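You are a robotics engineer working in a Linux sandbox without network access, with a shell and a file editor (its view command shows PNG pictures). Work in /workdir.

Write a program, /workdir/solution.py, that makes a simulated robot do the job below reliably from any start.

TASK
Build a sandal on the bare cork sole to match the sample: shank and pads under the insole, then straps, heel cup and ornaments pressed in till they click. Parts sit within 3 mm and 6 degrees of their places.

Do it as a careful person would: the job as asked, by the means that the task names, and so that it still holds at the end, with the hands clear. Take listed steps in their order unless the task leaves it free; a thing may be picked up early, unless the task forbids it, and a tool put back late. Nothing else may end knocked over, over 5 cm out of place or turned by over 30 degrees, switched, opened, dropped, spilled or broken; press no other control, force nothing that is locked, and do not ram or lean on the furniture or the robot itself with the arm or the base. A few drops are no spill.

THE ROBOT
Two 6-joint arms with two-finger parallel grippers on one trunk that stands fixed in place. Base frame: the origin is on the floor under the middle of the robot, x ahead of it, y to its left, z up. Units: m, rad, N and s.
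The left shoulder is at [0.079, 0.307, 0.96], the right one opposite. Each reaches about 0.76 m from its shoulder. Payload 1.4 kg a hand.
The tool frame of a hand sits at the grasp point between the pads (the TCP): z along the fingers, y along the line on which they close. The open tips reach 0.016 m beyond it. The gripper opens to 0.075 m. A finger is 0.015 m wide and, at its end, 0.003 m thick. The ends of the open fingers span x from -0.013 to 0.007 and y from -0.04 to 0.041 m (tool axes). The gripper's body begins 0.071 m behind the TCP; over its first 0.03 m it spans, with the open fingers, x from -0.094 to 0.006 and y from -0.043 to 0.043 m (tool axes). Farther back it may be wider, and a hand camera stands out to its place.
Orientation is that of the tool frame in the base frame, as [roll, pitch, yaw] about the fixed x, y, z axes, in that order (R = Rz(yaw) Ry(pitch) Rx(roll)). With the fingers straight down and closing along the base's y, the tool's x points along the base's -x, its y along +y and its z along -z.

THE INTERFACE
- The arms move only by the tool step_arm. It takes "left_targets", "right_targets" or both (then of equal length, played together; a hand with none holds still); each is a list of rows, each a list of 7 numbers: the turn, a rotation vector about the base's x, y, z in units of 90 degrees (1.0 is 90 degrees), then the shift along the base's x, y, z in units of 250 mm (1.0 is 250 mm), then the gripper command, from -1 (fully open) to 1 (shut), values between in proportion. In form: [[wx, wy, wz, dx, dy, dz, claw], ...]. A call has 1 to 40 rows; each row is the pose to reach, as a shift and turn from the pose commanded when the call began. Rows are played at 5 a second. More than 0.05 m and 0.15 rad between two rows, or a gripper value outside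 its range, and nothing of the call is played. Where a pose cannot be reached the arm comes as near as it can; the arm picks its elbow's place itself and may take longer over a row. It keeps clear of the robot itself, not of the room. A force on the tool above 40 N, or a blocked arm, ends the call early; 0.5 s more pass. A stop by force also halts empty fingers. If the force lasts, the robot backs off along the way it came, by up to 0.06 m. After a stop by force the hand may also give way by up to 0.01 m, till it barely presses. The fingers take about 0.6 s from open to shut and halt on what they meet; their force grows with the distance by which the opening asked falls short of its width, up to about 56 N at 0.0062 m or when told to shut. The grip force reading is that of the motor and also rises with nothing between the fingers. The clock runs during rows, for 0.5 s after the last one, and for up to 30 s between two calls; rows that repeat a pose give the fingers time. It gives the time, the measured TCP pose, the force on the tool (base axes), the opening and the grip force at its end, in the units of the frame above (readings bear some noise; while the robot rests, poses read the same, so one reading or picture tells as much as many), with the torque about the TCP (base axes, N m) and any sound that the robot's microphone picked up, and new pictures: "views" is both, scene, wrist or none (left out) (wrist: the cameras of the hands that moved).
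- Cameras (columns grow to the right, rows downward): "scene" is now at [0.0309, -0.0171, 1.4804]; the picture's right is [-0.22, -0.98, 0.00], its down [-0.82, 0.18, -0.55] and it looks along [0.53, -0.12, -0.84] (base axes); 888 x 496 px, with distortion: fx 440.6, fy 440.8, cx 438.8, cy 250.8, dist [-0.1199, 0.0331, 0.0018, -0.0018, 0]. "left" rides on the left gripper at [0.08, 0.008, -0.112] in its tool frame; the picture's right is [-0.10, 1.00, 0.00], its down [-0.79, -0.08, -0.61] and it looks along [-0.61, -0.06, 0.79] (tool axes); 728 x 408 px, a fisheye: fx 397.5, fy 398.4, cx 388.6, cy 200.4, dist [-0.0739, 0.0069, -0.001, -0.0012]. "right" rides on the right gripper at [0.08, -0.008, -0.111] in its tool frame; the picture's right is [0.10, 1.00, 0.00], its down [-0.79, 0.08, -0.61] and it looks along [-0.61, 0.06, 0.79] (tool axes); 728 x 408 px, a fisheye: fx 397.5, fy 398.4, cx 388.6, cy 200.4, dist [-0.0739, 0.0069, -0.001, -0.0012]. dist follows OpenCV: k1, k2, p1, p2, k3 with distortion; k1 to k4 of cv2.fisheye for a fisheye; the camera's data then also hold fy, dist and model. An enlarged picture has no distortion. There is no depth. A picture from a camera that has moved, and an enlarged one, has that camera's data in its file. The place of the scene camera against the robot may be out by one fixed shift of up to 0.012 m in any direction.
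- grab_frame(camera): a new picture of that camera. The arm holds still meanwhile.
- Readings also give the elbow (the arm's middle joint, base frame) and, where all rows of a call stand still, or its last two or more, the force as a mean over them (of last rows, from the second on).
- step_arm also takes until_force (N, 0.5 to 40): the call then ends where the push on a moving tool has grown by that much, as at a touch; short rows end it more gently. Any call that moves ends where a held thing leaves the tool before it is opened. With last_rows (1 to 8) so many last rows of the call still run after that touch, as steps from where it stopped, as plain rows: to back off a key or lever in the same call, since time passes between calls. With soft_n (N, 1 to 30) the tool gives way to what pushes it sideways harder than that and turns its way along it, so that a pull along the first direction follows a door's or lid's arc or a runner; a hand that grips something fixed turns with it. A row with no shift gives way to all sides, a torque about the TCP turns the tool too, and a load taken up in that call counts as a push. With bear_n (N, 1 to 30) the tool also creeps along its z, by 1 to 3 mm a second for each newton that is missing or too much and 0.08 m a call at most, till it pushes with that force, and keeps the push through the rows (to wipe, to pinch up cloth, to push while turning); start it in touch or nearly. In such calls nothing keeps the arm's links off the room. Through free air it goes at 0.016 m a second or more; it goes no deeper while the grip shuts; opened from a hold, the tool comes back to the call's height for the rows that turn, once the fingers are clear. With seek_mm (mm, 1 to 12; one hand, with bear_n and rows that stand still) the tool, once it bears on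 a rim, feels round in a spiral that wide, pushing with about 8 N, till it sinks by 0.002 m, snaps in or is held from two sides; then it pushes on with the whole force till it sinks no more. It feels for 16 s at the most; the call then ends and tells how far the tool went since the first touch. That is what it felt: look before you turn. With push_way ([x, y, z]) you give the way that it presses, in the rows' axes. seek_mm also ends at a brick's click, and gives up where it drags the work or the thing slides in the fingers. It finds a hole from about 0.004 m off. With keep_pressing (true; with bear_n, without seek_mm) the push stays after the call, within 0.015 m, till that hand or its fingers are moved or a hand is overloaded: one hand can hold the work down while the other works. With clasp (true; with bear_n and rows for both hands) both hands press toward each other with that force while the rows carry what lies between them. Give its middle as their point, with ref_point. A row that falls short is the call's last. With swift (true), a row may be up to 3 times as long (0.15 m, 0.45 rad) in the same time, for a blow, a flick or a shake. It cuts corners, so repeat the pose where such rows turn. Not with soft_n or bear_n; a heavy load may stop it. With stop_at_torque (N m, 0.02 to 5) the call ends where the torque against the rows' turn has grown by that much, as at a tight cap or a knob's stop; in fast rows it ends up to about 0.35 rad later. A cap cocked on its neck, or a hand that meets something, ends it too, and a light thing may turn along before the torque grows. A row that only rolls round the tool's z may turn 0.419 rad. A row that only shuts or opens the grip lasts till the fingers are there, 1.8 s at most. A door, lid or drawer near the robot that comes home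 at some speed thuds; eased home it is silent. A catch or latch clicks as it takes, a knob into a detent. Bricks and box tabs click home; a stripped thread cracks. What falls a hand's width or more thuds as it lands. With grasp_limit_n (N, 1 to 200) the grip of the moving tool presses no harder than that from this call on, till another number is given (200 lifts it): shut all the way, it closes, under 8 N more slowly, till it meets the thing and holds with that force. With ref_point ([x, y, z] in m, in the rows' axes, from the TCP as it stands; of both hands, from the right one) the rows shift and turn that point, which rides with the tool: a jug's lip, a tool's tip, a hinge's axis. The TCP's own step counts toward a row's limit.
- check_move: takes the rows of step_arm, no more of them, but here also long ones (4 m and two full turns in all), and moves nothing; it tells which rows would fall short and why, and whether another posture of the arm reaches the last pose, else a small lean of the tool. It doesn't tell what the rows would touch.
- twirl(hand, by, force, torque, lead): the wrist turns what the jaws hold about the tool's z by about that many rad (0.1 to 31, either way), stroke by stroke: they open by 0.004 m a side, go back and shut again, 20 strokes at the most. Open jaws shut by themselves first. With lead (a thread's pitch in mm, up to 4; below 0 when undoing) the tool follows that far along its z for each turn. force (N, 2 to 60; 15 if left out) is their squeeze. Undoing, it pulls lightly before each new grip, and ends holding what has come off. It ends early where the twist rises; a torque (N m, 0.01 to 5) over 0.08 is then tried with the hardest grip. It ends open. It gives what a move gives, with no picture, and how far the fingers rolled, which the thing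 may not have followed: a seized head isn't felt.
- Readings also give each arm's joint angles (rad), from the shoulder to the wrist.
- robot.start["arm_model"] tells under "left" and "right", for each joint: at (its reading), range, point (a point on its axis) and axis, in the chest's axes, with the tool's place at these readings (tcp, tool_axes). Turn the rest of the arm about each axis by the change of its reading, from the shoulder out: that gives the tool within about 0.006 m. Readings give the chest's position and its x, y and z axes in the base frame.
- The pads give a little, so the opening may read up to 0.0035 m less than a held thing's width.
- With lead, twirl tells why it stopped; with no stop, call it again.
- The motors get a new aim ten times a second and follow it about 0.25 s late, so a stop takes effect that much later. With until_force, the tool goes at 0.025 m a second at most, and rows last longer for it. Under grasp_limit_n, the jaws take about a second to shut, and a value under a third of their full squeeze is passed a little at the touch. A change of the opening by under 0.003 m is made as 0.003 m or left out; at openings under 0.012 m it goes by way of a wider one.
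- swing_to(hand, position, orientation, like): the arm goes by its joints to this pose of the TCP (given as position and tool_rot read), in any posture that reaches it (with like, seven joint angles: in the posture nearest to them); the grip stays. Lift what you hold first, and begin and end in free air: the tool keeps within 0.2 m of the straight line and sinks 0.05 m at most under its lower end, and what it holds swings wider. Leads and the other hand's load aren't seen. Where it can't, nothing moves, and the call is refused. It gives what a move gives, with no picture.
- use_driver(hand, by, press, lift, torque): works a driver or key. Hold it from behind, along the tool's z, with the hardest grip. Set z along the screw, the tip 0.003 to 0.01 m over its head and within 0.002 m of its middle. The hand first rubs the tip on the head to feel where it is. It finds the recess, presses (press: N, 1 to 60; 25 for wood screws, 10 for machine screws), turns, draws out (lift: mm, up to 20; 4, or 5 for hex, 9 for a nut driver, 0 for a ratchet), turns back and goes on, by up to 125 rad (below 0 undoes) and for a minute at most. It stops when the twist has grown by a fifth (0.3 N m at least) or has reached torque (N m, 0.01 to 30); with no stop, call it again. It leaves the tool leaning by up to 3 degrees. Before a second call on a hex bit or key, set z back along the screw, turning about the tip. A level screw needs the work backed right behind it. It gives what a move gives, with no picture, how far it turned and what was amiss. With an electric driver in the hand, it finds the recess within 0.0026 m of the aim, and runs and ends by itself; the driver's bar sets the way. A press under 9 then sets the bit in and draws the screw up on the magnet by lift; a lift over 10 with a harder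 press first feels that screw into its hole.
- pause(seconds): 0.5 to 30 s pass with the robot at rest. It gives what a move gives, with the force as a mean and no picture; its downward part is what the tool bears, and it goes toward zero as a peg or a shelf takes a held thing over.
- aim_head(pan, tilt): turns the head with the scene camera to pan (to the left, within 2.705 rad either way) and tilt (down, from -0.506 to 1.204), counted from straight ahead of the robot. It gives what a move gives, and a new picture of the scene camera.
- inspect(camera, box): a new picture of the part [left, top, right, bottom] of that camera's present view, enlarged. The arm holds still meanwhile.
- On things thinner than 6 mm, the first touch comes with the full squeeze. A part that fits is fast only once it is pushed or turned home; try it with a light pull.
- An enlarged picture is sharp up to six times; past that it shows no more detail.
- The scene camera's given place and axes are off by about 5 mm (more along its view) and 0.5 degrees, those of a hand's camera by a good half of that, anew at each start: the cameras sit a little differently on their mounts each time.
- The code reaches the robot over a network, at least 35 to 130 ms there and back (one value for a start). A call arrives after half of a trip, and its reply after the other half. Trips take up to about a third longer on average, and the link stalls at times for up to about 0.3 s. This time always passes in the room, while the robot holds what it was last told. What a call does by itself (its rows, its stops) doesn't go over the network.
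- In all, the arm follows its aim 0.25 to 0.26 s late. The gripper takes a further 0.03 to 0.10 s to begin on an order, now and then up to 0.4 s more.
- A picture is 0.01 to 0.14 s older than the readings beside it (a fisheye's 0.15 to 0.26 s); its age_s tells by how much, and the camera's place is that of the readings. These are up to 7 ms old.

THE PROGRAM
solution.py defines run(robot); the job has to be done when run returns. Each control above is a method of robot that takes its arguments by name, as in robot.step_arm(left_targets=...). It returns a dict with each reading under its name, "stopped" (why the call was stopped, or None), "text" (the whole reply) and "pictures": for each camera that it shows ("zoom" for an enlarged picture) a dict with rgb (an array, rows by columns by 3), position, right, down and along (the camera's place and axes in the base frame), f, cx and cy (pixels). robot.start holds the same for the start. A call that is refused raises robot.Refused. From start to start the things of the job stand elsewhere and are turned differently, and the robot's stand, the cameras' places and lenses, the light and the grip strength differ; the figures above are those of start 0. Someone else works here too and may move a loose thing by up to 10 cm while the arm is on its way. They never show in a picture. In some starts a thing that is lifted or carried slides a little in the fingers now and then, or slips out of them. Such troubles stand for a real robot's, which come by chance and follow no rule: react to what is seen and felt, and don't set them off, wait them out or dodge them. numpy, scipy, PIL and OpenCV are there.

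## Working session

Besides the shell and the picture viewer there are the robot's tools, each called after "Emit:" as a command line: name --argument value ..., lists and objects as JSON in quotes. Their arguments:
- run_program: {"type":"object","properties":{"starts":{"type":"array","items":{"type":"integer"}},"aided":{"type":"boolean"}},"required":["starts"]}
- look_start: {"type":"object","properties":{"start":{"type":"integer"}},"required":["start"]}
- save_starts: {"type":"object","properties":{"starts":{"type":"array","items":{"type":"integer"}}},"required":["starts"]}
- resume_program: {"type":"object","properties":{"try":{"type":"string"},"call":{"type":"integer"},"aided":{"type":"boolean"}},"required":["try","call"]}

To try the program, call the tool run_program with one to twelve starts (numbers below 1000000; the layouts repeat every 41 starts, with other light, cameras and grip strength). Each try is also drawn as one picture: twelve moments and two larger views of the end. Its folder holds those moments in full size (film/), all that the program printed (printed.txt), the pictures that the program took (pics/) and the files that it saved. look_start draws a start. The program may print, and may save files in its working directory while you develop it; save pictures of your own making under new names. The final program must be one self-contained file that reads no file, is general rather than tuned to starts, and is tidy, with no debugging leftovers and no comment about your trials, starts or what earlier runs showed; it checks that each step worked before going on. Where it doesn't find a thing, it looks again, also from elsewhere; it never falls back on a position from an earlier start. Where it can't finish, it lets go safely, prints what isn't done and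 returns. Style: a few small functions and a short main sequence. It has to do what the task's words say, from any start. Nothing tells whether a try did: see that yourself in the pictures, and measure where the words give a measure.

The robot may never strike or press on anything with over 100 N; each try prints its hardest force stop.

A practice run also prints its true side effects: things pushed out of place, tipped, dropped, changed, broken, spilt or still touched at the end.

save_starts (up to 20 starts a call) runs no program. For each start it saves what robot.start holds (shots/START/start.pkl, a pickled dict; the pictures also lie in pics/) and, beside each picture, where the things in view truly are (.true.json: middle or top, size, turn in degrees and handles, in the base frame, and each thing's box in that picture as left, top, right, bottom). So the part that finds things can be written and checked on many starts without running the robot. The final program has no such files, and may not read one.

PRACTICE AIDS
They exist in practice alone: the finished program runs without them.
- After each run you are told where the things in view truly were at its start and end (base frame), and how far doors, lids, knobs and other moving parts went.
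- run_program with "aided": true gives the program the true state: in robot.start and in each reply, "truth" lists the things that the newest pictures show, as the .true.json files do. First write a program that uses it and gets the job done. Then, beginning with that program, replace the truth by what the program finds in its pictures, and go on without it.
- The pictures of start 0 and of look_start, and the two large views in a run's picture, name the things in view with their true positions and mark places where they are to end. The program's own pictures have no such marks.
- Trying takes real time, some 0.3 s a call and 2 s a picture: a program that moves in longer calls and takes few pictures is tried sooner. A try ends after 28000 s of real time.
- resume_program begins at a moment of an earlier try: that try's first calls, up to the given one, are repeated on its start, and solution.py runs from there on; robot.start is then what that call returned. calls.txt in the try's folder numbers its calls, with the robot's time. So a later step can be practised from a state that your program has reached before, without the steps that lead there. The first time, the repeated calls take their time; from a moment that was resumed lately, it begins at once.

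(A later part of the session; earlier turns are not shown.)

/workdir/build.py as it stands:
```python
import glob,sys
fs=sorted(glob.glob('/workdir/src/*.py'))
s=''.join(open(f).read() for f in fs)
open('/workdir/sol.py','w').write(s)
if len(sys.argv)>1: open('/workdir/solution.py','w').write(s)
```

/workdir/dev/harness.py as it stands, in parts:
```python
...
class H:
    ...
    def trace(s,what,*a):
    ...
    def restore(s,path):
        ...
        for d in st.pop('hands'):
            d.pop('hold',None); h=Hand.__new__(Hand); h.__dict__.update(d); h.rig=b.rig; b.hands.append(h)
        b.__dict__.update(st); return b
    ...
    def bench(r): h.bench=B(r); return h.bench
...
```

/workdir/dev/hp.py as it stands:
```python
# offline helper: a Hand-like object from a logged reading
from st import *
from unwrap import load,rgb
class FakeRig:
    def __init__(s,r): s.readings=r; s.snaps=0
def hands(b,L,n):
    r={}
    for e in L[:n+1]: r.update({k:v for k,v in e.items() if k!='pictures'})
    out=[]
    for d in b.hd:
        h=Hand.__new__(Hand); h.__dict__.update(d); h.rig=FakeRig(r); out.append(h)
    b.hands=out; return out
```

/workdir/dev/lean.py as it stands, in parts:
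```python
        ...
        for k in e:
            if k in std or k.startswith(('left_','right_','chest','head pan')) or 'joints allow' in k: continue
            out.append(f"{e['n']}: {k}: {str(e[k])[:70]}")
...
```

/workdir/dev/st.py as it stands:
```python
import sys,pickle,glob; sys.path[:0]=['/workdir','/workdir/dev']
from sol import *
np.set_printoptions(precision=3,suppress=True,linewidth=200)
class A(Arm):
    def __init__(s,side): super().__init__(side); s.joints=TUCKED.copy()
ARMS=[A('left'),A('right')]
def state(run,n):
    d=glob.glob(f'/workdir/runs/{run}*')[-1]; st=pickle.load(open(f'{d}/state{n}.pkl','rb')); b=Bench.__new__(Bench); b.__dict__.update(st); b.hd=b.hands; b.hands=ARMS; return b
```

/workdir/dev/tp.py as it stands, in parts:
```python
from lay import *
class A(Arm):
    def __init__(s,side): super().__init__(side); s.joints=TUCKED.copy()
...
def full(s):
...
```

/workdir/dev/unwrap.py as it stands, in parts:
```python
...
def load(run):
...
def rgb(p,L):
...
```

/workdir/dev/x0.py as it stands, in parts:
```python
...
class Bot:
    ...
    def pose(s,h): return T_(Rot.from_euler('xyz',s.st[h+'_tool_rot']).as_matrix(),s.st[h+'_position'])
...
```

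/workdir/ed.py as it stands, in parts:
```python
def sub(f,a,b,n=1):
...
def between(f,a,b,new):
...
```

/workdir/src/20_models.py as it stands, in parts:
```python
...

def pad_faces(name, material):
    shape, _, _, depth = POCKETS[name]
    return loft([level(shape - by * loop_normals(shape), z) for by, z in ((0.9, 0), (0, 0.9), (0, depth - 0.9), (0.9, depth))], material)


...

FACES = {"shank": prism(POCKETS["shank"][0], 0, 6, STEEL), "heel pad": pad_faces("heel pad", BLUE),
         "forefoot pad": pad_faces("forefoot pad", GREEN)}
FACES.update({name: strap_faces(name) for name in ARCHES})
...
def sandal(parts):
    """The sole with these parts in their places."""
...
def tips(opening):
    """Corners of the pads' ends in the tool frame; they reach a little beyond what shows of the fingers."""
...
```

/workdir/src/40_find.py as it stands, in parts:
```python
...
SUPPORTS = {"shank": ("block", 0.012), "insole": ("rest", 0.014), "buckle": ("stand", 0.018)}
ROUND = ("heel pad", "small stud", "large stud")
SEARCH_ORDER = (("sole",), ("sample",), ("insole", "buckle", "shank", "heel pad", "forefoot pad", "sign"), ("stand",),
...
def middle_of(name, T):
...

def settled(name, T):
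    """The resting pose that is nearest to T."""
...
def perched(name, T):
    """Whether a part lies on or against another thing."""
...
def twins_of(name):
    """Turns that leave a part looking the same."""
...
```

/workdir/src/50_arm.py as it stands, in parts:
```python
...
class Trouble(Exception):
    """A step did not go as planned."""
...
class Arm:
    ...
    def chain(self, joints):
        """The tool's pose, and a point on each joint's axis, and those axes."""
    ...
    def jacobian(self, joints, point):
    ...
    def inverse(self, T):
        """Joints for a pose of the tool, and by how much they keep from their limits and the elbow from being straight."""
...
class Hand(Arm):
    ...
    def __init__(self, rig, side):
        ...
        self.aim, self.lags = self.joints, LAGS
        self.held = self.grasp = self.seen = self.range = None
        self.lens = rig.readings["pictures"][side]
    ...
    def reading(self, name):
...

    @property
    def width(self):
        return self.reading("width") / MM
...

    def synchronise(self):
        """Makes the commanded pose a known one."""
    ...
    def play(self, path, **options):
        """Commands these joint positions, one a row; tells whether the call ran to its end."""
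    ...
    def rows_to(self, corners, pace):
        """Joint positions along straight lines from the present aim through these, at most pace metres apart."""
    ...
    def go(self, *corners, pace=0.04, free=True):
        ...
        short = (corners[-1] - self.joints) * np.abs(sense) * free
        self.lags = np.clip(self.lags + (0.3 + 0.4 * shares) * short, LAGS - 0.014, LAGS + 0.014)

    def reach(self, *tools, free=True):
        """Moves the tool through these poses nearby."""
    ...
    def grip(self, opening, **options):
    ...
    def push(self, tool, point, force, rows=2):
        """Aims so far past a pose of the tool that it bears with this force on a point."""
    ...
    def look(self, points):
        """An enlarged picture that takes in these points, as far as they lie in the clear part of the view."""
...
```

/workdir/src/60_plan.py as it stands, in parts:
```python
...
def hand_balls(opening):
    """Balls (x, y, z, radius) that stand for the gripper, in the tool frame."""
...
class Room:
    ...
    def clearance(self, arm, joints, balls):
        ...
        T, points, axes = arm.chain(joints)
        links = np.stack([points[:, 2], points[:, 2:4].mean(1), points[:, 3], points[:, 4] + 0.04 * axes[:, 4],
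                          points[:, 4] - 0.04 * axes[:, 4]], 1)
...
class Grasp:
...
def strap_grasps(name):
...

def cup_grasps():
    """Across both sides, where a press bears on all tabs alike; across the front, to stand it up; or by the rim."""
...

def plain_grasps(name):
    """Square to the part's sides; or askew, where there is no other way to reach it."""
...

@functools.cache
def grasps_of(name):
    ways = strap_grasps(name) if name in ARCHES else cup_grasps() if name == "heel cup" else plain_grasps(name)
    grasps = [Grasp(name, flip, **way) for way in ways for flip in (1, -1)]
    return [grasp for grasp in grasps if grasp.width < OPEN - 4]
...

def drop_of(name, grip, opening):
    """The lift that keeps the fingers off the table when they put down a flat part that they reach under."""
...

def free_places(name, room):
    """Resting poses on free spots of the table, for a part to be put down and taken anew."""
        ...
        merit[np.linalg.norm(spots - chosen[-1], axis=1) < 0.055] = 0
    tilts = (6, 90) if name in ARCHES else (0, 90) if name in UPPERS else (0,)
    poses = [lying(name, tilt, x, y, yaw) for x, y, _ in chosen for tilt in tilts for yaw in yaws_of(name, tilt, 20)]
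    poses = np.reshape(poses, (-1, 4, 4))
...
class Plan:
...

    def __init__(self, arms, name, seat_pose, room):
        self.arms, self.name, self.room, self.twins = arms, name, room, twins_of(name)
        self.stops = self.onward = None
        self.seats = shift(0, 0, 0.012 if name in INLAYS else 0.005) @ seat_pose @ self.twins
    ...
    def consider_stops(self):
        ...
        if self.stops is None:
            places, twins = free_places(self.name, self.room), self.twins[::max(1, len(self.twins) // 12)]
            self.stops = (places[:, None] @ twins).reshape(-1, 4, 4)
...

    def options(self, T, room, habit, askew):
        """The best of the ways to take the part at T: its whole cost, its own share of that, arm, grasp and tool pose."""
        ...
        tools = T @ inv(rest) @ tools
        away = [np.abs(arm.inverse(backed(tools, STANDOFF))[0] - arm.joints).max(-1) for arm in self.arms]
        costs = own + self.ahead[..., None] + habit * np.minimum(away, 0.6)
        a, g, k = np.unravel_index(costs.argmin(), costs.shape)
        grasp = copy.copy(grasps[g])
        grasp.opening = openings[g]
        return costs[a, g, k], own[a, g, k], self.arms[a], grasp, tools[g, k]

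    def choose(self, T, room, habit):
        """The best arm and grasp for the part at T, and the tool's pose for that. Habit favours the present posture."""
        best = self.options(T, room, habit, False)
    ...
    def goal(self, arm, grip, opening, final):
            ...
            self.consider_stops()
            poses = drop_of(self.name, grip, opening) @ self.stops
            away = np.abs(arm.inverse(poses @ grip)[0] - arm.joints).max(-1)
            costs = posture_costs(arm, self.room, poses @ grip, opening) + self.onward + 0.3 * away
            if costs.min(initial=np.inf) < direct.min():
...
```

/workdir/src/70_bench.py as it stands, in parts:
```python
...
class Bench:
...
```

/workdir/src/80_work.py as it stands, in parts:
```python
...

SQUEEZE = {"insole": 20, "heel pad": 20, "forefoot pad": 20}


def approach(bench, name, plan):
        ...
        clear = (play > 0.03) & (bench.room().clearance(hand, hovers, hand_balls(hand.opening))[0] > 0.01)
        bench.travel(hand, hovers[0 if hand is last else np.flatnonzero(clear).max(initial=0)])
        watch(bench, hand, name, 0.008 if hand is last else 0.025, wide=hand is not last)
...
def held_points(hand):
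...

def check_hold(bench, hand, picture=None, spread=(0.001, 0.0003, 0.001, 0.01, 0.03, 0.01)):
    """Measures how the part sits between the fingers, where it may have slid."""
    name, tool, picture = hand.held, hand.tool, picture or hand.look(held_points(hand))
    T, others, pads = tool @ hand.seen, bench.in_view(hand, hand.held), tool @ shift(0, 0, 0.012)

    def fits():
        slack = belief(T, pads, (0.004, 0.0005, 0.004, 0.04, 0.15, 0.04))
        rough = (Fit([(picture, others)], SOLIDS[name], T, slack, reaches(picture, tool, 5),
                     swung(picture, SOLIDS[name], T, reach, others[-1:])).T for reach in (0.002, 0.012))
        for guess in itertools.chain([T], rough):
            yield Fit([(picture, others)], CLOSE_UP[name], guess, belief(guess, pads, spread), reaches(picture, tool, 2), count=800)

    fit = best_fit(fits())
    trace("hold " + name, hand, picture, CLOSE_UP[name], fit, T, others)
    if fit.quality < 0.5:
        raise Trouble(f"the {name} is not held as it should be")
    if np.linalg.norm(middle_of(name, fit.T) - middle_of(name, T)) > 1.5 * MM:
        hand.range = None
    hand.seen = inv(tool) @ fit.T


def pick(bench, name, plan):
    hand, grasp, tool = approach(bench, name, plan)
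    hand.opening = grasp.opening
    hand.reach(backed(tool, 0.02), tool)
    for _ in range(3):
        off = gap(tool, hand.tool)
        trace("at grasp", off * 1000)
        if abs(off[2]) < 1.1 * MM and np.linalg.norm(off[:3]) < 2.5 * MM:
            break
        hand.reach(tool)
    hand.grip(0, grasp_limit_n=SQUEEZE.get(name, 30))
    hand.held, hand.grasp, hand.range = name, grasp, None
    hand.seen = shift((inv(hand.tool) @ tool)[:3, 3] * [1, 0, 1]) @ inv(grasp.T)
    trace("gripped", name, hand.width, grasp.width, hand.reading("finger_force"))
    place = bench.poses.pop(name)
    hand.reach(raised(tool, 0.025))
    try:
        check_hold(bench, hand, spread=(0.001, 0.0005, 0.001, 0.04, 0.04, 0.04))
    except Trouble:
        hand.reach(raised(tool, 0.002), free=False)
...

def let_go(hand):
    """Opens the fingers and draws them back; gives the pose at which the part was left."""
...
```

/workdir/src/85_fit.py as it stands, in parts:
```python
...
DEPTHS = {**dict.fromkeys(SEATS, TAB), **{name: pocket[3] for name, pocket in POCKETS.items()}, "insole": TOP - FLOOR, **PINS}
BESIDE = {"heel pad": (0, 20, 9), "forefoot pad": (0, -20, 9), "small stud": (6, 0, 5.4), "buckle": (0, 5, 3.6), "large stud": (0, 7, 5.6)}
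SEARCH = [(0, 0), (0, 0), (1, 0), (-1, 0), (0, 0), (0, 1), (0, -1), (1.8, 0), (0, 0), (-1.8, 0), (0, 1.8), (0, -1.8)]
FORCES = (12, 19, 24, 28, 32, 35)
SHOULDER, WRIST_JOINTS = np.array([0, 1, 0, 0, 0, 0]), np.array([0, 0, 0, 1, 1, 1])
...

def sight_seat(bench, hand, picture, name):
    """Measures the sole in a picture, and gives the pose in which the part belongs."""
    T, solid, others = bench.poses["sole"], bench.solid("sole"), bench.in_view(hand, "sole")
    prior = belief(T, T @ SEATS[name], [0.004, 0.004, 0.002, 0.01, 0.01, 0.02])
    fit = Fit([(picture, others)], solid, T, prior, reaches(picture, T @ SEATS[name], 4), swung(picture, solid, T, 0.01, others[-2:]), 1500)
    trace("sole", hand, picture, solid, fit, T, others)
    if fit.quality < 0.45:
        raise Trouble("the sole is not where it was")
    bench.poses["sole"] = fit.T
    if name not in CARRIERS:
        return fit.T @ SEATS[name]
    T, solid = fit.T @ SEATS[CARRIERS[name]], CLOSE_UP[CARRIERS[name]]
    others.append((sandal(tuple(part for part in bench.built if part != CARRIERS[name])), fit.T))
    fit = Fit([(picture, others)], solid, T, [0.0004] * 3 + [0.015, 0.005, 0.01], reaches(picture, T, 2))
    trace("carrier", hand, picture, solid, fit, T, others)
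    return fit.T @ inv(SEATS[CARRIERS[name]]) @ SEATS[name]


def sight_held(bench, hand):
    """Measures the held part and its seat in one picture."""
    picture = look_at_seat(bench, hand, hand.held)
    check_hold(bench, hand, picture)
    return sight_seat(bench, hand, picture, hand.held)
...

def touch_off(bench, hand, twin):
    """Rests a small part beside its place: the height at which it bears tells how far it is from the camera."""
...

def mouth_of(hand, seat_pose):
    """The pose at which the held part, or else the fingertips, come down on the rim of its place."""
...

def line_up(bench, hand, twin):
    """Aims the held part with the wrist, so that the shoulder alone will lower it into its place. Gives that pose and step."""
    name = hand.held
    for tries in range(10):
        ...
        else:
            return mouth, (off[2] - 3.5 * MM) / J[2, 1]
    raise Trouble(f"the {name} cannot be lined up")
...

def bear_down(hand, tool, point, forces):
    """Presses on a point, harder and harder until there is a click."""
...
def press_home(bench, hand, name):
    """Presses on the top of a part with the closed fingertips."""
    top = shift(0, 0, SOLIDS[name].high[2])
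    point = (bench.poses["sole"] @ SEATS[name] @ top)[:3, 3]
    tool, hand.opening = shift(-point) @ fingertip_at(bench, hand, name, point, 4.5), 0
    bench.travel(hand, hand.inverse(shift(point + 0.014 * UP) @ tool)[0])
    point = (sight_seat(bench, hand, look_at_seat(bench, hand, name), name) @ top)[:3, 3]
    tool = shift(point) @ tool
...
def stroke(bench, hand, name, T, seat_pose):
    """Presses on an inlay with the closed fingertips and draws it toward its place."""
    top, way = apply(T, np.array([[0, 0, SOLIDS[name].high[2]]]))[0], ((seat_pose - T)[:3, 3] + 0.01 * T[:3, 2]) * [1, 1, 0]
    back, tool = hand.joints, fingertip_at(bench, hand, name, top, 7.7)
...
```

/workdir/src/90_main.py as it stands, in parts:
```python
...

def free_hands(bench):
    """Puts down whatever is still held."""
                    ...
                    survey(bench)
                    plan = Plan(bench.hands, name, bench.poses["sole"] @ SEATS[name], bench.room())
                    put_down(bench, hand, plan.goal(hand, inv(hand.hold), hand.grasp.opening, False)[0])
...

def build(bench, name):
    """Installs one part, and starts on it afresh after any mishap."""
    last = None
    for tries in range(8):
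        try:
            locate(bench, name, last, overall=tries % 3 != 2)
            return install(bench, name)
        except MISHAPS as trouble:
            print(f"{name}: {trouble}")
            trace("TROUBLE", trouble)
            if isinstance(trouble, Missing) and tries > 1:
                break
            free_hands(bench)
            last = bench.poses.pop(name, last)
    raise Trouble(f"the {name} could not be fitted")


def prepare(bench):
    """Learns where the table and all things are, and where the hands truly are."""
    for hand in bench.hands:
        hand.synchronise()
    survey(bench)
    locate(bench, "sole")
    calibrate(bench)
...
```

```bash
cd /workdir && sed -i "s/or 'joints allow' in k: continue/or 'joints allow' in k or 'times; it' in k: continue/" dev/lean.py; python3 dev/lean.py 04 05 | grep -v ' 0$' | cut -c1-150 | grep -v -E "thud|left the tool" | tail -50; cat > /tmp/a.py <<'E'
import sys; sys.path[:0]=['/workdir/dev']
from unwrap import *
F,L=load('052_start10')
for n in (113,115): print([l for l in L[n]['text'].splitlines() if 'leant' in l])
E
python3 /tmp/a.py; ls runs/052_start10/film | head -20
```

```text
== 044_start2 2
   80: HEARD pop
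   109: HEARD pop
== 047_start3 2
== 051_start5 45
   653: stops so far: 1
   653: stopped in row 5 (right hand): the arm was blocked; the commanded pose is now the measured one
   653: STOP stopped in row 5 (right hand): the arm was blocked; the comm
   654: stops so far: 1
== 052_start0 1
== 052_start10 163
   113: the left forearm leant on something, up to 29 N: 
   115: the left forearm leant on something, up to 33 N: 
   115: hardest press of base, trunk or arm so far: 33 N
   117: the left forearm leant on something, up to 32 N: 
   117: hardest press of base, trunk or arm so far: 33 N
   119: the left forearm leant on something, up to 24 N: 
   119: hardest press of base, trunk or arm so far: 33 N
== 052_start7 1
== 052_start8 7
   521: the right forearm leant on something, up to 10 N: 
   523: the right forearm leant on something, up to 8 N: 
== 052_start9 6
['the left forearm leant on something, up to 29 N']
['the left forearm leant on something, up to 33 N']
00_0s.png
01_39s.png
02_67s.png
03_116s.png
04_154s.png
05_193s.png
06_248s.png
07_308s.png
08_388s.png
09_522s.png
10_657s.png
11_807s.png
```

```bash
cd /workdir && python3 mont.py v/m.png 2 0.9 runs/052_start10/film/05_193s.png runs/052_start10/film/06_248s.png shots/10/pics/000_scene.png shots/8/pics/000_scene.png; cat > /tmp/a.py <<'E'
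import sys; sys.path[:0]=['/workdir/dev']
from hp import *
F,L=load('052_start8')
import glob; print(sorted(glob.glob('/workdir/runs/052_start8/state*'))[-3:])
b=state('052_start8',490); print(b.table,b.correction[:3,3])
for n in (519,520,521,523):
    h=hands(b,L,n)[1]; T,p,ax=h.chain(h.joints); print(n,L[n]['call'],h.joints,p[2:5].ravel(),T[:3,3],L[n].get('right_ft_force'))
E
python3 /tmp/a.py
```

```text
['/workdir/runs/052_start8/state48.pkl', '/workdir/runs/052_start8/state490.pkl', '/workdir/runs/052_start8/state90.pkl']
[[ 0.186 -0.674]
 [ 0.606  0.526]] [0.006 0.014 0.   ]
519 step_arm [-0.826  0.589  1.409  1.075  0.45   1.343] [ 0.173 -0.423  1.179  0.341 -0.605  1.133  0.345 -0.608  1.059] [ 0.425 -0.533  0.927] [0.7, -0.3, -0.6]
520 inspect [-0.826  0.589  1.409  1.075  0.45   1.343] [ 0.173 -0.423  1.179  0.341 -0.605  1.133  0.345 -0.608  1.059] [ 0.425 -0.533  0.927] None
521 step_arm [-0.176  0.88   1.308  0.804 -0.505  1.241] [ 0.28  -0.339  1.128  0.511 -0.38   1.035  0.522 -0.382  0.962] [ 0.525 -0.427  0.796] [-2.2, -1.0, -0.9]
523 step_arm [-0.113  0.242  1.807  0.821 -0.331 -0.665] [ 0.143 -0.309  1.216  0.386 -0.337  1.157  0.406 -0.339  1.086] [ 0.404 -0.419  0.933] [2.1, -0.7, 0.1]
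```

View /workdir/v/m.png

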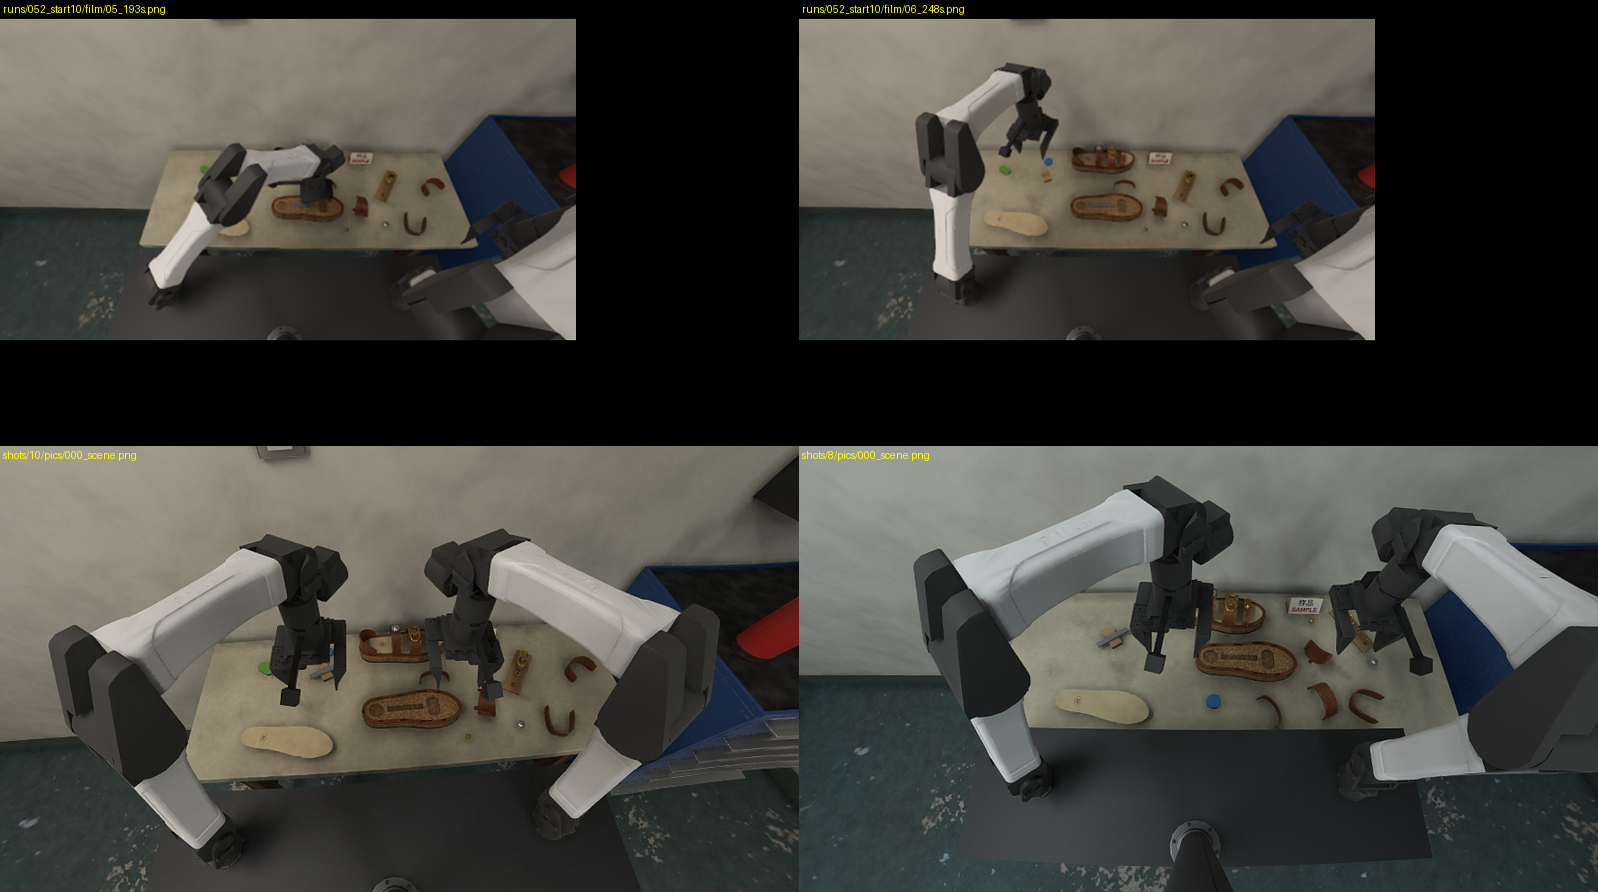

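```bash
cd /workdir && cat ed.py && mkdir -p bak && cp -r src bak/src_052 && cat > /tmp/e.py <<'E'
import sys; sys.path.insert(0,'/workdir')
from ed import *
# models
sub('20','''def pad_faces(name, material):
    shape, _, _, depth = POCKETS[name]
    return loft([level(shape - by * loop_normals(shape), z) for by, z in ((0.9, 0), (0, 0.9), (0, depth - 0.9), (0.9, depth))], material)
''','''def pad_faces(name, material, scale):
    shape, depth = scale * POCKETS[name][0], POCKETS[name][3]
    profile = ((0.9, 0), (0, 0.9), (0, depth - 0.9), (0.9, depth))
    return loft([level(shape - by * loop_normals(shape), z) for by, z in profile], material)
''')
sub('20','pad_faces("heel pad", BLUE)','pad_faces("heel pad", BLUE, 0.979)')
sub('20','pad_faces("forefoot pad", GREEN)','pad_faces("forefoot pad", GREEN, 0.988)')
sub('40','ROUND = ("heel pad", "small stud", "large stud")','STUDS = ("small stud", "large stud")\nROUND = ("heel pad", *STUDS)')
sub('40','''def settled(name, T):''','''def top_of(name, T):
    """The middle of a part's upper face."""
    points = SOLIDS[name].skin[0]
    return (T @ shift(0, 0, points[np.hypot(*points.T[:2]) < 0.003, 2].max()))[:3, 3]


def settled(name, T):''')
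# arm
sub('50','self.held = self.grasp = self.seen = self.range = None','self.held = self.grasp = self.hold = self.origin = None\n        self.tried, self.failed = [], []')
between('50','''    @property
    def hold(self):''','''    def synchronise(self):''','')
sub('50','''        self.lags = np.clip(self.lags''','''        if np.abs(short).max() > 0.08:
            self.play(self.rows_to([self.joints - 0.3 * short], pace))
            raise Trouble("the arm is held up")
        self.lags = np.clip(self.lags''')
# planning
sub('60','points[:, 4] + 0.04 * axes[:, 4],','points[:, 4] + 0.062 * axes[:, 4],')
between('60','def plain_grasps(name):','@functools.cache\ndef grasps_of','''def round_grasps(name):
    """With the lowest corner of the pads at the middle; and from all sides, for a stud that has fallen over."""
    for lean in range(0, 56, 5):
        c, s = np.cos(np.radians(lean)), np.sin(np.radians(lean))
        aside = 7.7 * c - 4.2 * s - np.interp(lean, (0, 15, 30, 55), (7.7, 3.7, 1.8, -1))
        yield dict(centre=(0, aside, 0), axis=(1, 0, 0), lean=lean, floor=5.3 if name in STUDS else 3.3)
    for lean, corner in itertools.product(range(0, 181, 15) if name in STUDS else (), (-5.3, 5.3)):
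        centre = turn(0, np.radians(lean)) @ (0, corner, 1.5) + 8 * UP
        yield dict(centre=centre, axis=(1, 0, 0), lean=lean, cost=0.5, final=False)


def flat_grasps(name):
    """Square to the part's sides; or askew, where there is no other way to reach it."""
    centre, floor, axes = {"shank": ((0, 0, 0), 1.5, (0,)), "forefoot pad": ((0, 0, 0), 3.3, (90, 0, 35, -35)),
                           "insole": ((-2, -18, 0), -4.5, (1.7,)), "buckle": ((0, 0, 0), 2.8, (90, 0, 65, -65))}[name]
    for (rank, yaw), lean in itertools.product(enumerate(axes), (-57, *LEANS, 57)):
        yield dict(centre=centre, axis=turn(2, np.radians(yaw))[:, 0], lean=lean, floor=floor, cost=1.5 * rank, final=rank < 2)
    if name == "shank":
        for y, slope, lean in itertools.product((-27, 27), (-30, -20, -10, 10, 20, 30), (-25, 0, 25)):
            yield dict(centre=(0, y, 1), axis=turn(1, np.radians(slope))[:, 0], lean=lean, cost=abs(slope) / 10, final=False)
    elif name == "insole":
        for lean in range(-20, 21, 5):
            yield dict(centre=centre, axis=(1, 0.03, 0), lean=lean, floor=0.6, cost=2 + abs(lean) / 5)
        for slope, lean in itertools.product((-12, -6, 6, 12), (-20, 0, 20)):
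            yield dict(centre=(-2, -18, -abs(slope) / 2), axis=(1, 0.03, np.radians(slope)), lean=lean, cost=3, final=False)


''')
sub('60','''    ways = strap_grasps(name) if name in ARCHES else cup_grasps() if name == "heel cup" else plain_grasps(name)
    grasps = [Grasp(name, flip, **way) for way in ways for flip in (1, -1)]''','''    ways = strap_grasps if name in ARCHES else cup_grasps if name in UPPERS else round_grasps if name in ROUND else flat_grasps
    grasps = [Grasp(name, flip, **way) for way in ways(name) for flip in (1, -1)]''')
sub('60','def cup_grasps():','def cup_grasps(_):')
between('60','def drop_of(','def free_places','''def laid_down(name, poses, grip, opening):
    """Resting poses of a held part, leant and lifted just enough for the hand to clear the table, and what that costs."""
    _, first, kind = np.unique(poses[:, 2].round(4) + 0.0, axis=0, return_index=True, return_inverse=True)
    leans, balls = np.radians([0, -3, 3, -6, 6, -9, 9]), hand_balls(opening)
    turns = grip @ pose(turn(1, leans)) @ inv(grip)
    ways = poses[first, None] @ turns
    bottom = apply(ways, SOLIDS[name].points)[..., 2].min(-1)
    drop = np.maximum(bottom + 0.0015 - (apply(ways @ grip, balls[:, :3])[..., 2] - balls[:, 3]).min(-1), 0)
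    costs = np.where(drop < 0.015, 25 * np.abs(leans) + 0.7 * drop / MM, np.inf)
    best = (kind.ravel(), costs.argmin(1)[kind.ravel()])
    return pose(p=np.outer((TABLE_Z - bottom + drop)[best], UP)) @ poses @ turns[best[1]], costs[best]


def grasp_costs(arms, room, name, poses):
    """Costs by arm, grasp and pose of the part."""
    return np.array([[g.cost + posture_costs(arm, room, poses @ g.T, g.opening) for g in grasps_of(name)] for arm in arms])


def stop_costs(arms, room, name, poses):
    """Costs of putting the part down, and of taking it up, by arm, grasp and resting pose."""
    costs = np.full((2, len(arms), len(grasps_of(name)), len(poses)), np.inf, np.float32)
    for (a, arm), (g, grasp) in itertools.product(enumerate(arms), enumerate(grasps_of(name))):
        laid, awkward = laid_down(name, poses, grasp.T, grasp.opening)
        can = np.isfinite(awkward)
        costs[:, a, g, can] = grasp.cost + awkward[can] + posture_costs(arm, room, laid[can] @ grasp.T, grasp.opening)
        costs[1, a, g, awkward > 0.65] = np.inf
    return costs


''')
sub('60','def free_places(name, room):','def free_places(name, room, tilts):')
sub('60','''    tilts = (6, 90) if name in ARCHES else (0, 90) if name in UPPERS else (0,)
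''','')
sub('60','''    def __init__(self, arms, name, seat_pose, room):
        self.arms, self.name, self.room, self.twins = arms, name, room, twins_of(name)
''','''    def __init__(self, arms, name, T, seat_pose, room):
        self.arms, self.name, self.room, self.twins = arms, name, room, twins_of(name)
        self.tilts = (0, 90) if name in UPPERS or name in STUDS and T[2, 2] < -0.3 else (0,)
''')
between('60','            places, twins = free_places(','    def options(','''            places, twins = free_places(self.name, self.room, self.tilts), self.twins[::max(1, len(self.twins) // 12)]
            self.stops = (places[:, None] @ twins).reshape(-1, 4, 4)
            down, up = stop_costs(self.arms, self.room, self.name, self.stops)
            for _ in range(3):
                onward = (up + self.ahead[..., None]).min((0, 1)).reshape(-1, len(twins)).min(1)
                self.onward = 6 + np.repeat(onward, len(twins))
                self.ahead = np.minimum(self.ahead, (down + self.onward).min(2, initial=np.inf))

''')
sub('60','''        away = [np.abs(arm.inverse(backed(tools, STANDOFF))[0] - arm.joints).max(-1) for arm in self.arms]
        costs = own + self.ahead[..., None] + habit * np.minimum(away, 0.6)
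''','''        costs = own + self.ahead[..., None]
        for cost, arm in zip(costs, self.arms):
            hovers = arm.inverse(backed(tools, STANDOFF))[0]
            cost += habit * np.minimum(np.abs(hovers - arm.joints).max(-1), 0.6)
            cost += sum(4 * np.exp(-10 * np.square(hovers - joints).sum(-1)) for joints in arm.failed)
''')
sub('60','''        """The best arm and grasp for the part at T, and the tool's pose for that. Habit favours the present posture."""''',
'''        """The best arm, grasp and tool pose for the part at T: by habit near the present posture, and unlike any that failed."""''')
sub('60','''            poses = drop_of(self.name, grip, opening) @ self.stops
''','''            poses, awkward = laid_down(self.name, self.stops, grip, opening)
''')
sub('60','+ self.onward + 0.3 * away','+ awkward + self.onward + 0.3 * away')
# work
sub('80','''        bench.travel(hand, hovers[0''','''        hand.tried = hovers[:1]
        bench.travel(hand, hovers[0''')
between('80','def check_hold(','def let_go(','''def check_hold(bench, hand, picture=None, spread=(0.001, 0.0003, 0.001, 0.01, 0.03, 0.01)):
    """Measures how the part sits between the fingers, where it may have slid. A small part's range takes a close look."""
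    name, tool, wide = hand.held, hand.tool, picture is not None
    picture, solid = picture or hand.look(held_points(hand)), (CLOSE_UP if hand.grasp.final else SOLIDS)[name]
    T, others, pads = tool @ hand.hold, bench.in_view(hand, name), tool @ shift(0, 0, 0.012)

    def fits():
        slack = belief(T, pads, (0.004, 0.0005, 0.004, 0.04, 0.15, 0.04))
        rough = (Fit([(picture, others)], SOLIDS[name], T, slack, reaches(picture, tool, 5),
                     swung(picture, SOLIDS[name], T, reach, others[-1:])).T for reach in (0.002, 0.012))
        for guess in itertools.chain([T], rough):
            yield Fit([(picture, others)], solid, guess, belief(guess, pads, spread), reaches(picture, tool, 2), count=800)

    fit = best_fit(fits())
    trace("hold " + name, hand, picture, solid, fit, T, others)
    if fit.quality < 0.4:
        raise Trouble(f"the {name} is not held as it should be")
    step = middle_of(name, fit.T) - middle_of(name, T)
    ray = unit(middle_of(name, T) - picture.T[:3, 3]) * (wide and name in SMALL)
    hand.hold = inv(tool) @ shift(-ray * (ray @ step)) @ fit.T
    if ray.any() and np.linalg.norm(np.cross(ray, step)) > 1.2 * MM:
        check_hold(bench, hand, spread=(0.004, 0.0005, 0.004, 0.04, 0.1, 0.04))


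def feel(hand, name, T, tool):
    """The shift from where a part seems to lie to where it is felt: on its top, or for a stud on the table beside it."""
    ray = unit(middle_of(name, T) - (hand.tool @ hand.mount)[:3, 3])
    hand.opening, height = (hand.opening, T[2, 3]) if name in STUDS else (0, top_of(name, T)[2])
    touch = raised(tool, height - apply(tool, tips(0))[:, 2].min())
    hand.reach(backed(raised(touch, 0.007), 0.015), raised(touch, 0.007))
    hand.reach(raised(touch, -0.005), free=False)
    rise = np.clip((hand.tool - touch)[2, 3], -0.006, 0.006)
    trace("felt", name, gap(hand.tool, touch)[:3] * 1000, hand.reading("ft_force"))
    hand.reach(raised(touch, rise + 0.006))
    return shift(rise * np.r_[ray[2] * ray[:2], 1])


def pick(bench, name, plan):
    hand, grasp, tool = approach(bench, name, plan)
    T, hand.opening = bench.poses[name], grasp.opening
    if name in UPPERS or not grasp.final or T[2, 2] < 0.99 or perched(name, T):
        hand.reach(backed(tool, 0.02), tool)
    else:
        tool = feel(hand, name, T, tool) @ tool
        hand.grip(grasp.opening)
        hand.reach(tool)
    for _ in range(3):
        off = gap(tool, hand.tool)
        trace("at grasp", off * 1000)
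        if abs(off[2]) < 1.1 * MM and np.linalg.norm(off[:3]) < 2.2 * MM:
            break
        hand.reach(tool)
    hand.grip(0, grasp_limit_n=SQUEEZE.get(name, 30))
    hand.held, hand.grasp, hand.origin = name, grasp, hand.tool
    hand.hold = shift((inv(hand.tool) @ tool)[:3, 3] * [1, 0, 1]) @ inv(grasp.T)
    trace("gripped", name, hand.width, grasp.width, hand.reading("finger_force"))
    del bench.poses[name]
    hand.reach(raised(tool, 0.025))
    check_hold(bench, hand, spread=(0.001, 0.0005, 0.001, 0.04, 0.04, 0.04))
    return hand


''')
sub('80','SQUEEZE = {"insole": 20, "heel pad": 20, "forefoot pad": 20}','SQUEEZE = {"insole": 20, "heel pad": 20, "forefoot pad": 20}\nSMALL = ("heel pad", "forefoot pad", *CARRIERS)')
open('/workdir/src/80_work.py','a').write('''

def put_back(bench, hand):
    """Returns what the hand still holds to where it was taken from."""
    name = hand.held
    with contextlib.suppress(*MISHAPS):
        hand.grip(0)
        if hand.width > 1:
            hand.reach(raised(hand.tool, 0.015))
            bench.travel(hand, hand.inverse(raised(hand.origin, 0.02))[0])
            hand.reach(raised(hand.origin, 0.006), hand.origin, free=False)
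    bench.poses[name] = hand.tool @ hand.hold
    with contextlib.suppress(*MISHAPS):
        let_go(hand)
    hand.held = None
''')
# fit
between('85','BESIDE = ','FORCES = ','''SEARCH = [(0, 0), (0, 0), (1.3, 0), (-1.3, 0), (0, 0), (2.6, 0), (-2.6, 0), (0, 1.2), (0, -1.2), (0, 0), (3.9, 0), (-3.9, 0)]
''')
between('85','def touch_off(','def mouth_of(','')
between('85','def line_up(','def bear_down(','''def line_up(bench, hand, twin, aside):
    """Aims the held part with the wrist, so that the shoulder alone will lower it into its place. Gives that pose and step."""
    name = hand.held
    for tries in range(12):
        mouth = shift(aside) @ mouth_of(hand, sight_held(bench, hand) @ twin)
        joints, T = hand.joints, hand.tool @ hand.hold
        J, off = hand.jacobian(joints, T[:3, 3]), gap(mouth, T)
        weights = np.array([1, 1, 1, 0.01, 0.01, span_of(name) + 0.005])
        step = np.linalg.lstsq(J * (SHOULDER + WRIST_JOINTS) * weights[:, None], off * weights, rcond=None)[0]
        tilt, miss = np.hypot(*(off - J @ step)[3:5]), miss_of(name, off - J[:, 1] * off[2] / J[2, 1])
        trace("aim", off * [1e3, 1e3, 1e3, 57, 57, 57], f"miss {miss * 1e3:.1f} tilt {tilt * 57:.1f}")
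        ready = -off[2] < 8 * MM and tilt * (span_of(name) + 0.03) < (1.2 + 0.15 * tries) * MM
        if ready and miss < (0.6 + 0.1 * tries) * MM:
            return mouth, (off[2] - 3.5 * MM) / J[2, 1]
        if ready and -step[1] * J[2, 1] > 1.5 * MM and -off[2] > 1 * MM:
            hand.go(joints + step * WRIST_JOINTS)
        else:
            hand.go(hand.inverse(mouth @ inv(hand.hold))[0] + SHOULDER * 4.5 * MM / J[2, 1], pace=0.01)
    raise Trouble(f"the {name} cannot be lined up")


def set_in(bench, hand, twin):
    """Lowers the held part into the mouth of its place. While it lands beside that, tries along and across the line of sight."""
    name = hand.held
    bench.travel(hand, hand.inverse(raised(mouth_of(hand, bench.poses["sole"] @ SEATS[name] @ twin), 0.012) @ inv(hand.hold))[0])
    sight = unit((hand.tool @ hand.hold - hand.tool @ hand.mount)[:3, 3] * [1, 1, 0])
    for tries, (along, across) in enumerate(SEARCH):
        mouth, step = line_up(bench, hand, twin, (along * sight + across * np.cross(UP, sight)) * MM * (name not in INLAYS))
        hover = hand.joints
        hand.go(hover + SHOULDER * step, pace=0.002, free=False)
        if name not in INLAYS:
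            trace("landed", gap(hand.tool @ hand.hold, mouth) * [1e3, 1e3, 1e3, 57, 57, 57])
            hand.push(raised(mouth, -0.002) @ inv(hand.hold), mouth[:3, 3], -5 * UP)
        mouth = mouth_of(hand, sight_seat(bench, hand, look_at_seat(bench, hand, name), name) @ twin)
        off = gap(mouth, hand.tool @ hand.hold)
        trace("down", -off * [1e3, 1e3, 1e3, 57, 57, 57])
        if off[2] > 1.6 * MM or name in INLAYS and miss_of(name, off) < (0.9 + 0.1 * tries) * MM:
            return mouth
        hand.push(hand.tool, mouth[:3, 3], 0 * UP, 1)
        hand.go(hand.inverse(raised(hand.tool, 0.005))[0] if step * hand.jacobian(hover, mouth[:3, 3])[2, 1] > -0.006 else hover, pace=0.004)
    raise Trouble(f"the {name} does not go in")


''')
sub('85','''        hand.go(hand.inverse(raised(hand.tool, 0.005))[0] if step * hand.jacobian(hover, mouth[:3, 3])[2, 1] > -0.006 else hover, pace=0.004)
''','''        hand.go(hover + SHOULDER * (step - 0.008 / rate), pace=0.004)
''')
sub('85','''        mouth, step = line_up(bench, hand, twin, (along * sight + across * np.cross(UP, sight)) * MM * (name not in INLAYS))
        hover = hand.joints
        hand.go(hover + SHOULDER * step, pace=0.002, free=False)
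''','''        mouth, rise = line_up(bench, hand, twin, (along * sight + across * np.cross(UP, sight)) * MM * (name not in INLAYS))
        level_with = hand.joints + rise * gap(mouth, hand.tool @ hand.hold)[2]
        hand.go(level_with - 3.5 * MM * rise, pace=0.002, free=False)
''')
sub('85','hand.go(hover + SHOULDER * (step - 0.008 / rate), pace=0.004)','hand.go(level_with + 4.5 * MM * rise, pace=0.004)')
sub('85','return mouth, (off[2] - 3.5 * MM) / J[2, 1]','return mouth, SHOULDER / J[2, 1]')
sub('85','will lower it into its place. Gives that pose and step."""','will lower it into its place.\n    Gives the pose at the mouth of that, and the turn of the joints for each metre of rise."""')
sub('85','''    top = shift(0, 0, SOLIDS[name].high[2])
    point = (bench.poses["sole"] @ SEATS[name] @ top)[:3, 3]
''','''    point = top_of(name, bench.poses["sole"] @ SEATS[name])
''')
sub('85','point = (sight_seat(bench, hand, look_at_seat(bench, hand, name), name) @ top)[:3, 3]','point = top_of(name, sight_seat(bench, hand, look_at_seat(bench, hand, name), name))')
sub('85','top, way = apply(T, np.array([[0, 0, SOLIDS[name].high[2]]]))[0], ','top, way = top_of(name, T), ')
sub('85','Plan(bench.hands, name, bench.poses["sole"]','Plan(bench.hands, name, bench.poses[name], bench.poses["sole"]')
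between('90','def free_hands(','def prepare(','''def build(bench, name):
    """Installs one part, and starts on it afresh after any mishap."""
    last = None
    for hand in bench.hands:
        hand.tried, hand.failed = [], []
    for tries in range(10):
        try:
            locate(bench, name, last, overall=tries % 3 != 2)
            return install(bench, name)
        except MISHAPS as trouble:
            print(f"{name}: {trouble}")
            trace("TROUBLE", trouble)
            if isinstance(trouble, Missing) and tries > 1:
                break
        for hand in bench.hands:
            hand.tried, hand.failed = [], [*hand.failed, *hand.tried]
            if hand.held:
                put_back(bench, hand)
        last = bench.poses.pop(name, last)
    raise Trouble(f"the {name} could not be fitted")


''')
E
python3 /tmp/e.py && python3 build.py && sed -i 's/^class A(Arm):/class A(Arm):\n    failed=()/' dev/st.py && sed -i "s/d.pop('hold',None); h=Hand.__new__(Hand); h.__dict__.update(d);/h=Hand.__new__(Hand); h.__dict__.update(dict(tried=[],failed=[],hold=None),**d);/" dev/harness.py && cat dev/tp.py
```

```text
def sub(f,a,b,n=1):
    import glob
    f=glob.glob(f'/workdir/src/{f}*')[0]
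    s=open(f).read(); assert a in s,(f,a); open(f,'w').write(s.replace(a,b) if n==0 else s.replace(a,b,n))
def between(f,a,b,new):
    import glob
    f=glob.glob(f'/workdir/src/{f}*')[0]
    s=open(f).read(); i=s.index(a); j=s.index(b,i+1) if b else len(s); open(f,'w').write(s[:i]+new+s[j:])
from lay import *
class A(Arm):
    def __init__(s,side): super().__init__(side); s.joints=TUCKED.copy()
ARMS=[A('left'),A('right')]
ORDER=['shank','heel pad','forefoot pad','insole','toe strap','wide strap','instep strap','heel cup','small stud','buckle','large stud']
def full(s):
    P=layout(s); m=np.array([middle_of(n,T) for n,T in P.items()]); far=max(m[:,0].max()+.055,.6); y=(m[:,1].min()+m[:,1].max())/2
    far=max(far,P['sole'][0,3]+.2)
    for k in('block','rest','stand'):
        if k in P: P[k]=shift(0,0,-.002)@P[k]
    return np.array([[far-.42,y-.6],[far,y+.6]]),P
def desc(a,g,T): 
    z=(T@g.T)[:3,2]; return f"{a.side[0]}{np.degrees(np.arccos(-z[2])):.0f}"
if __name__=='__main__':
  for s in map(int,sys.argv[1:]):
    tab,P=full(s); built=(); out=[]; t=time.time()
    for n in ORDER:
        if n in P:
            things=lambda:[(sandal(built) if k=='sole' else SOLIDS[k],T) for k,T in P.items() if k!=n]
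            room=Room(tab,things()); seat=P['sole']@SEATS[n]
            plan=Plan(ARMS,n,seat,room); txt=''; T=P[n]
            try:
              for k in range(5):
                a,g,tool=plan.choose(T,room,0); grip=g.T; Tt=tool@inv(g.T)
                goal,done=plan.goal(a,grip,g.opening,g.final)
                txt+=(' ' if k==0 else ',')+desc(a,g,Tt)+'>'+desc(a,g,goal)[1:]; T=settled(n,goal)
                if done: break
              else: txt+=' LOOP'
            except Trouble as e: txt+=' FAIL '+str(e)[:8]
            out.append(n[:4]+txt); del P[n]
        built+=(n,)
    print(s,round(time.time()-t),'s',' | '.join(out),flush=True)
```

```bash
cd /workdir && cat > /tmp/e.py <<'E'
import sys; sys.path.insert(0,'/workdir')
from ed import *
between('85','def sight_seat(','def sight_held(','''def sight_seat(bench, hand, picture, name):
    """Measures the sole in a picture, unless the held part hides it, and gives the pose in which the part belongs."""
    T, solid, others = bench.poses["sole"], bench.solid("sole"), bench.in_view(hand, "sole")
    prior = belief(T, T @ SEATS[name], [0.004, 0.004, 0.002, 0.01, 0.01, 0.02])
    fit = best_fit((Fit([(picture, others)], solid, T, prior, reaches(picture, T @ SEATS[name], first),
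                        swung(picture, solid, T, reach, others[-2:]), 1500)
                    for reach, first in ((0.01, 4), (0.01, 1.5), (0.003, 8), (0.02, 4))), 0.8)
    trace("sole", hand, picture, solid, fit, T, others)
    if fit.seen > 60:
        if fit.quality < 0.45:
            raise Trouble("the sole is not where it was")
        bench.poses["sole"] = fit.T
    if name not in CARRIERS:
        return bench.poses["sole"] @ SEATS[name]
    T, solid = bench.poses["sole"] @ SEATS[CARRIERS[name]], CLOSE_UP[CARRIERS[name]]
    others.append((sandal(tuple(part for part in bench.built if part != CARRIERS[name])), bench.poses["sole"]))
    fit = Fit([(picture, others)], solid, T, [0.0004] * 3 + [0.015, 0.005, 0.01], reaches(picture, T, 2))
    trace("carrier", hand, picture, solid, fit, T, others)
    return fit.T @ inv(SEATS[CARRIERS[name]]) @ SEATS[name]


''')
sub('dev' if 0 else '85','def sight_held','def sight_held')
E
python3 /tmp/e.py; python3 build.py; sed -i 's/^class A(Arm):/class A(Arm):\n    failed=()/; s/Plan(ARMS,n,seat,room)/Plan(ARMS,n,P[n],seat,room)/' dev/tp.py
cat > /tmp/a.py <<'E'
import sys; sys.path[:0]=['/workdir/dev']
from hp import *
import sol
U=np.array([1e3]*3+[57.3]*3)
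def test(run,stn,n,name):
    F,L=load(run); b=state(run,stn)
    f=[f for f in F if f[0]==n and f[1]=='sole'][0]; hd=[g for g in F if g[0]<=n and g[1]=='hold '+name][-1]
    h=[h for h in hands(b,L,n) if np.abs(h.tool-f[5]).max()<1e-3][0]; h.held=name; h.hold=inv(hd[5])@hd[3]
    b.poses['sole']=f[4]; b.poses.pop(name,None); p=rgb(f[2],L)
    T, solid, others = b.poses["sole"], b.solid("sole"), b.in_view(h, "sole")
    prior = belief(T, T @ SEATS[name], [0.004, 0.004, 0.002, 0.01, 0.01, 0.02])
    for reach, first in ((0.01, 4), (0.01, 1.5), (0.003, 8), (0.02, 4)):
        fit=Fit([(p, others)], solid, T, prior, reaches(p, T @ SEATS[name], first),swung(p, solid, T, reach, others[-2:]), 1500)
        print(run,n,reach,first,round(fit.quality,2),fit.seen,(gap(fit.T,T)*U).round(1))
import glob
print(sorted(int(x.split('state')[1][:-4]) for x in glob.glob('/workdir/runs/052_start6/state*')))
test('052_start6',406,422,'small stud'); test('052_start0',181,209,'insole')
E
python3 /tmp/a.py; (python3 dev/tp.py 0 4 6 7 10 > /tmp/p1 &  python3 dev/tp.py 1 8 9 16 17 27 > /tmp/p2; wait; cat /tmp/p1 /tmp/p2)
```

```text
[44, 68, 93, 135, 157, 206, 245, 343, 405, 518, 554, 741]
0 19 s shan l30>30,r40>40 | heel l45>45 | fore l40>40,r20>20 | inso r40>40 | toe  r15>15,r53>39,r20>20 | wide l53>39,r30>30 | inst r3>3,r47>44,r30>30 | heel r45>45,r30>30 | smal r25>25 | buck r50>50 | larg r35>35
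4 17 s shan l0>0 | heel l30>30 | fore l10>10 | inso l0>0 | toe  r1>1,l53>39,l20>20 | wide r51>43,l10>10 | inst r30>30,r47>43,l10>10 | heel r45>45,l10>10 | smal l20>20 | buck r40>40 | larg l45>45
6 14 s shan l0>0 | heel l0>0 | fore l10>10 | inso l0>0 | toe  r53>39,l10>10 | wide l53>38,l10>10 | inst r2>2,l47>43,l10>10 | heel l15>15,l45>45,l0>0 | smal l45>45 | buck l20>20 | larg l30>30
7 15 s shan l10>10 | heel l30>30 | fore l20>20 | inso l10>10 | toe  l1>1,l53>39,l20>20 | wide r53>39,l20>20 | inst r51>40,l10>10 | heel r0>0,r45>45,l0>0 | smal l20>20 | buck r40>40 | larg l40>40
10 15 s shan l10>10 | heel l30>30 | fore l30>30 | inso l10>10 | toe  r1>1,r53>39,r0>0 | wide r15>15,r53>39,r0>0 | inst r1>1,r51>39,r10>10 | heel r45>45,l0>0 | smal r5>5 | buck r10>10 | larg r5>5
1 18 s shan l30>30 | heel l40>40 | fore l30>30 | inso l20>20 | toe  r47>38,r10>10 | wide r0>0,r53>39,r20>20 | inst r43>47,r20>20 | heel r30>57,l20>20 | smal r10>10 | buck r30>30 | larg r25>25
8 16 s shan l20>20 | heel r5>5 | fore l40>40 | inso l20>20 | toe  r0>0,r53>39,r0>0 | wide r10>10 | inst r43>47,r0>0 | heel r30>57,r0>0 | smal r5>5 | buck r20>20 | larg r5>5
9 13 s shan l30>30 | heel l45>45 | fore l40>40 | inso l20>20 | toe  l1>1,r53>39,r30>30 | wide r53>42,r40>40 | inst r1>1,l47>43,l30>30 | heel r45>45,l10>10 | smal r30>30 | buck r40>40 | larg l40>40
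16 19 s shan l0>0 | heel l30>30 | fore l0>0 | inso l0>0 | toe  l1>1,l53>39,l0>0 | wide r1>1,r53>39,r10>10 | inst r30>30,l47>43,l0>0 | heel r45>45,l10>10 | smal r5>5 | buck r10>10 | larg r10>10
17 20 s shan l0>0 | heel l35>35 | fore l30>30 | inso l0>0 | toe  r53>39,l0>0 | wide r1>1,r53>39,l0>0 | inst r30>54,l0>0 | heel r30>30,r45>45,l0>0 | smal l20>20 | buck r50>50 | larg l5>5
27 12 s shan l34>30 | heel l30>30 | fore l30>30 | inso l10>10 | toe  l1>1,l53>39,l10>10 | wide r1>1,r53>39,l0>0 | inst r47>43,l10>10 | heel r45>45,l30>30 | smal r50>50 | buck r57>51,l10>10 | larg l35>35Traceback (most recent call last):
  File "/tmp/a.py", line 17, in <module>
    test('052_start6',406,422,'small stud'); test('052_start0',181,209,'insole')
    ~~~~^^^^^^^^^^^^^^^^^^^^^^^^^^^^^^^^^^^
  File "/tmp/a.py", line 6, in test
    F,L=load(run); b=state(run,stn)
                     ~~~~~^^^^^^^^^
  File "/workdir/dev/st.py", line 9, in state
    d=glob.glob(f'/workdir/runs/{run}*')[-1]; st=pickle.load(open(f'{d}/state{n}.pkl','rb')); b=Bench.__new__(Bench); b.__dict__.update(st); b.hd=b.hands; b.hands=ARMS; return b
                                                             ~~~~^^^^^^^^^^^^^^^^^^^^^^^^^^
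FileNotFoundError: [Errno 2] No such file or directory: '/workdir/runs/052_start6/state406.pkl'
```

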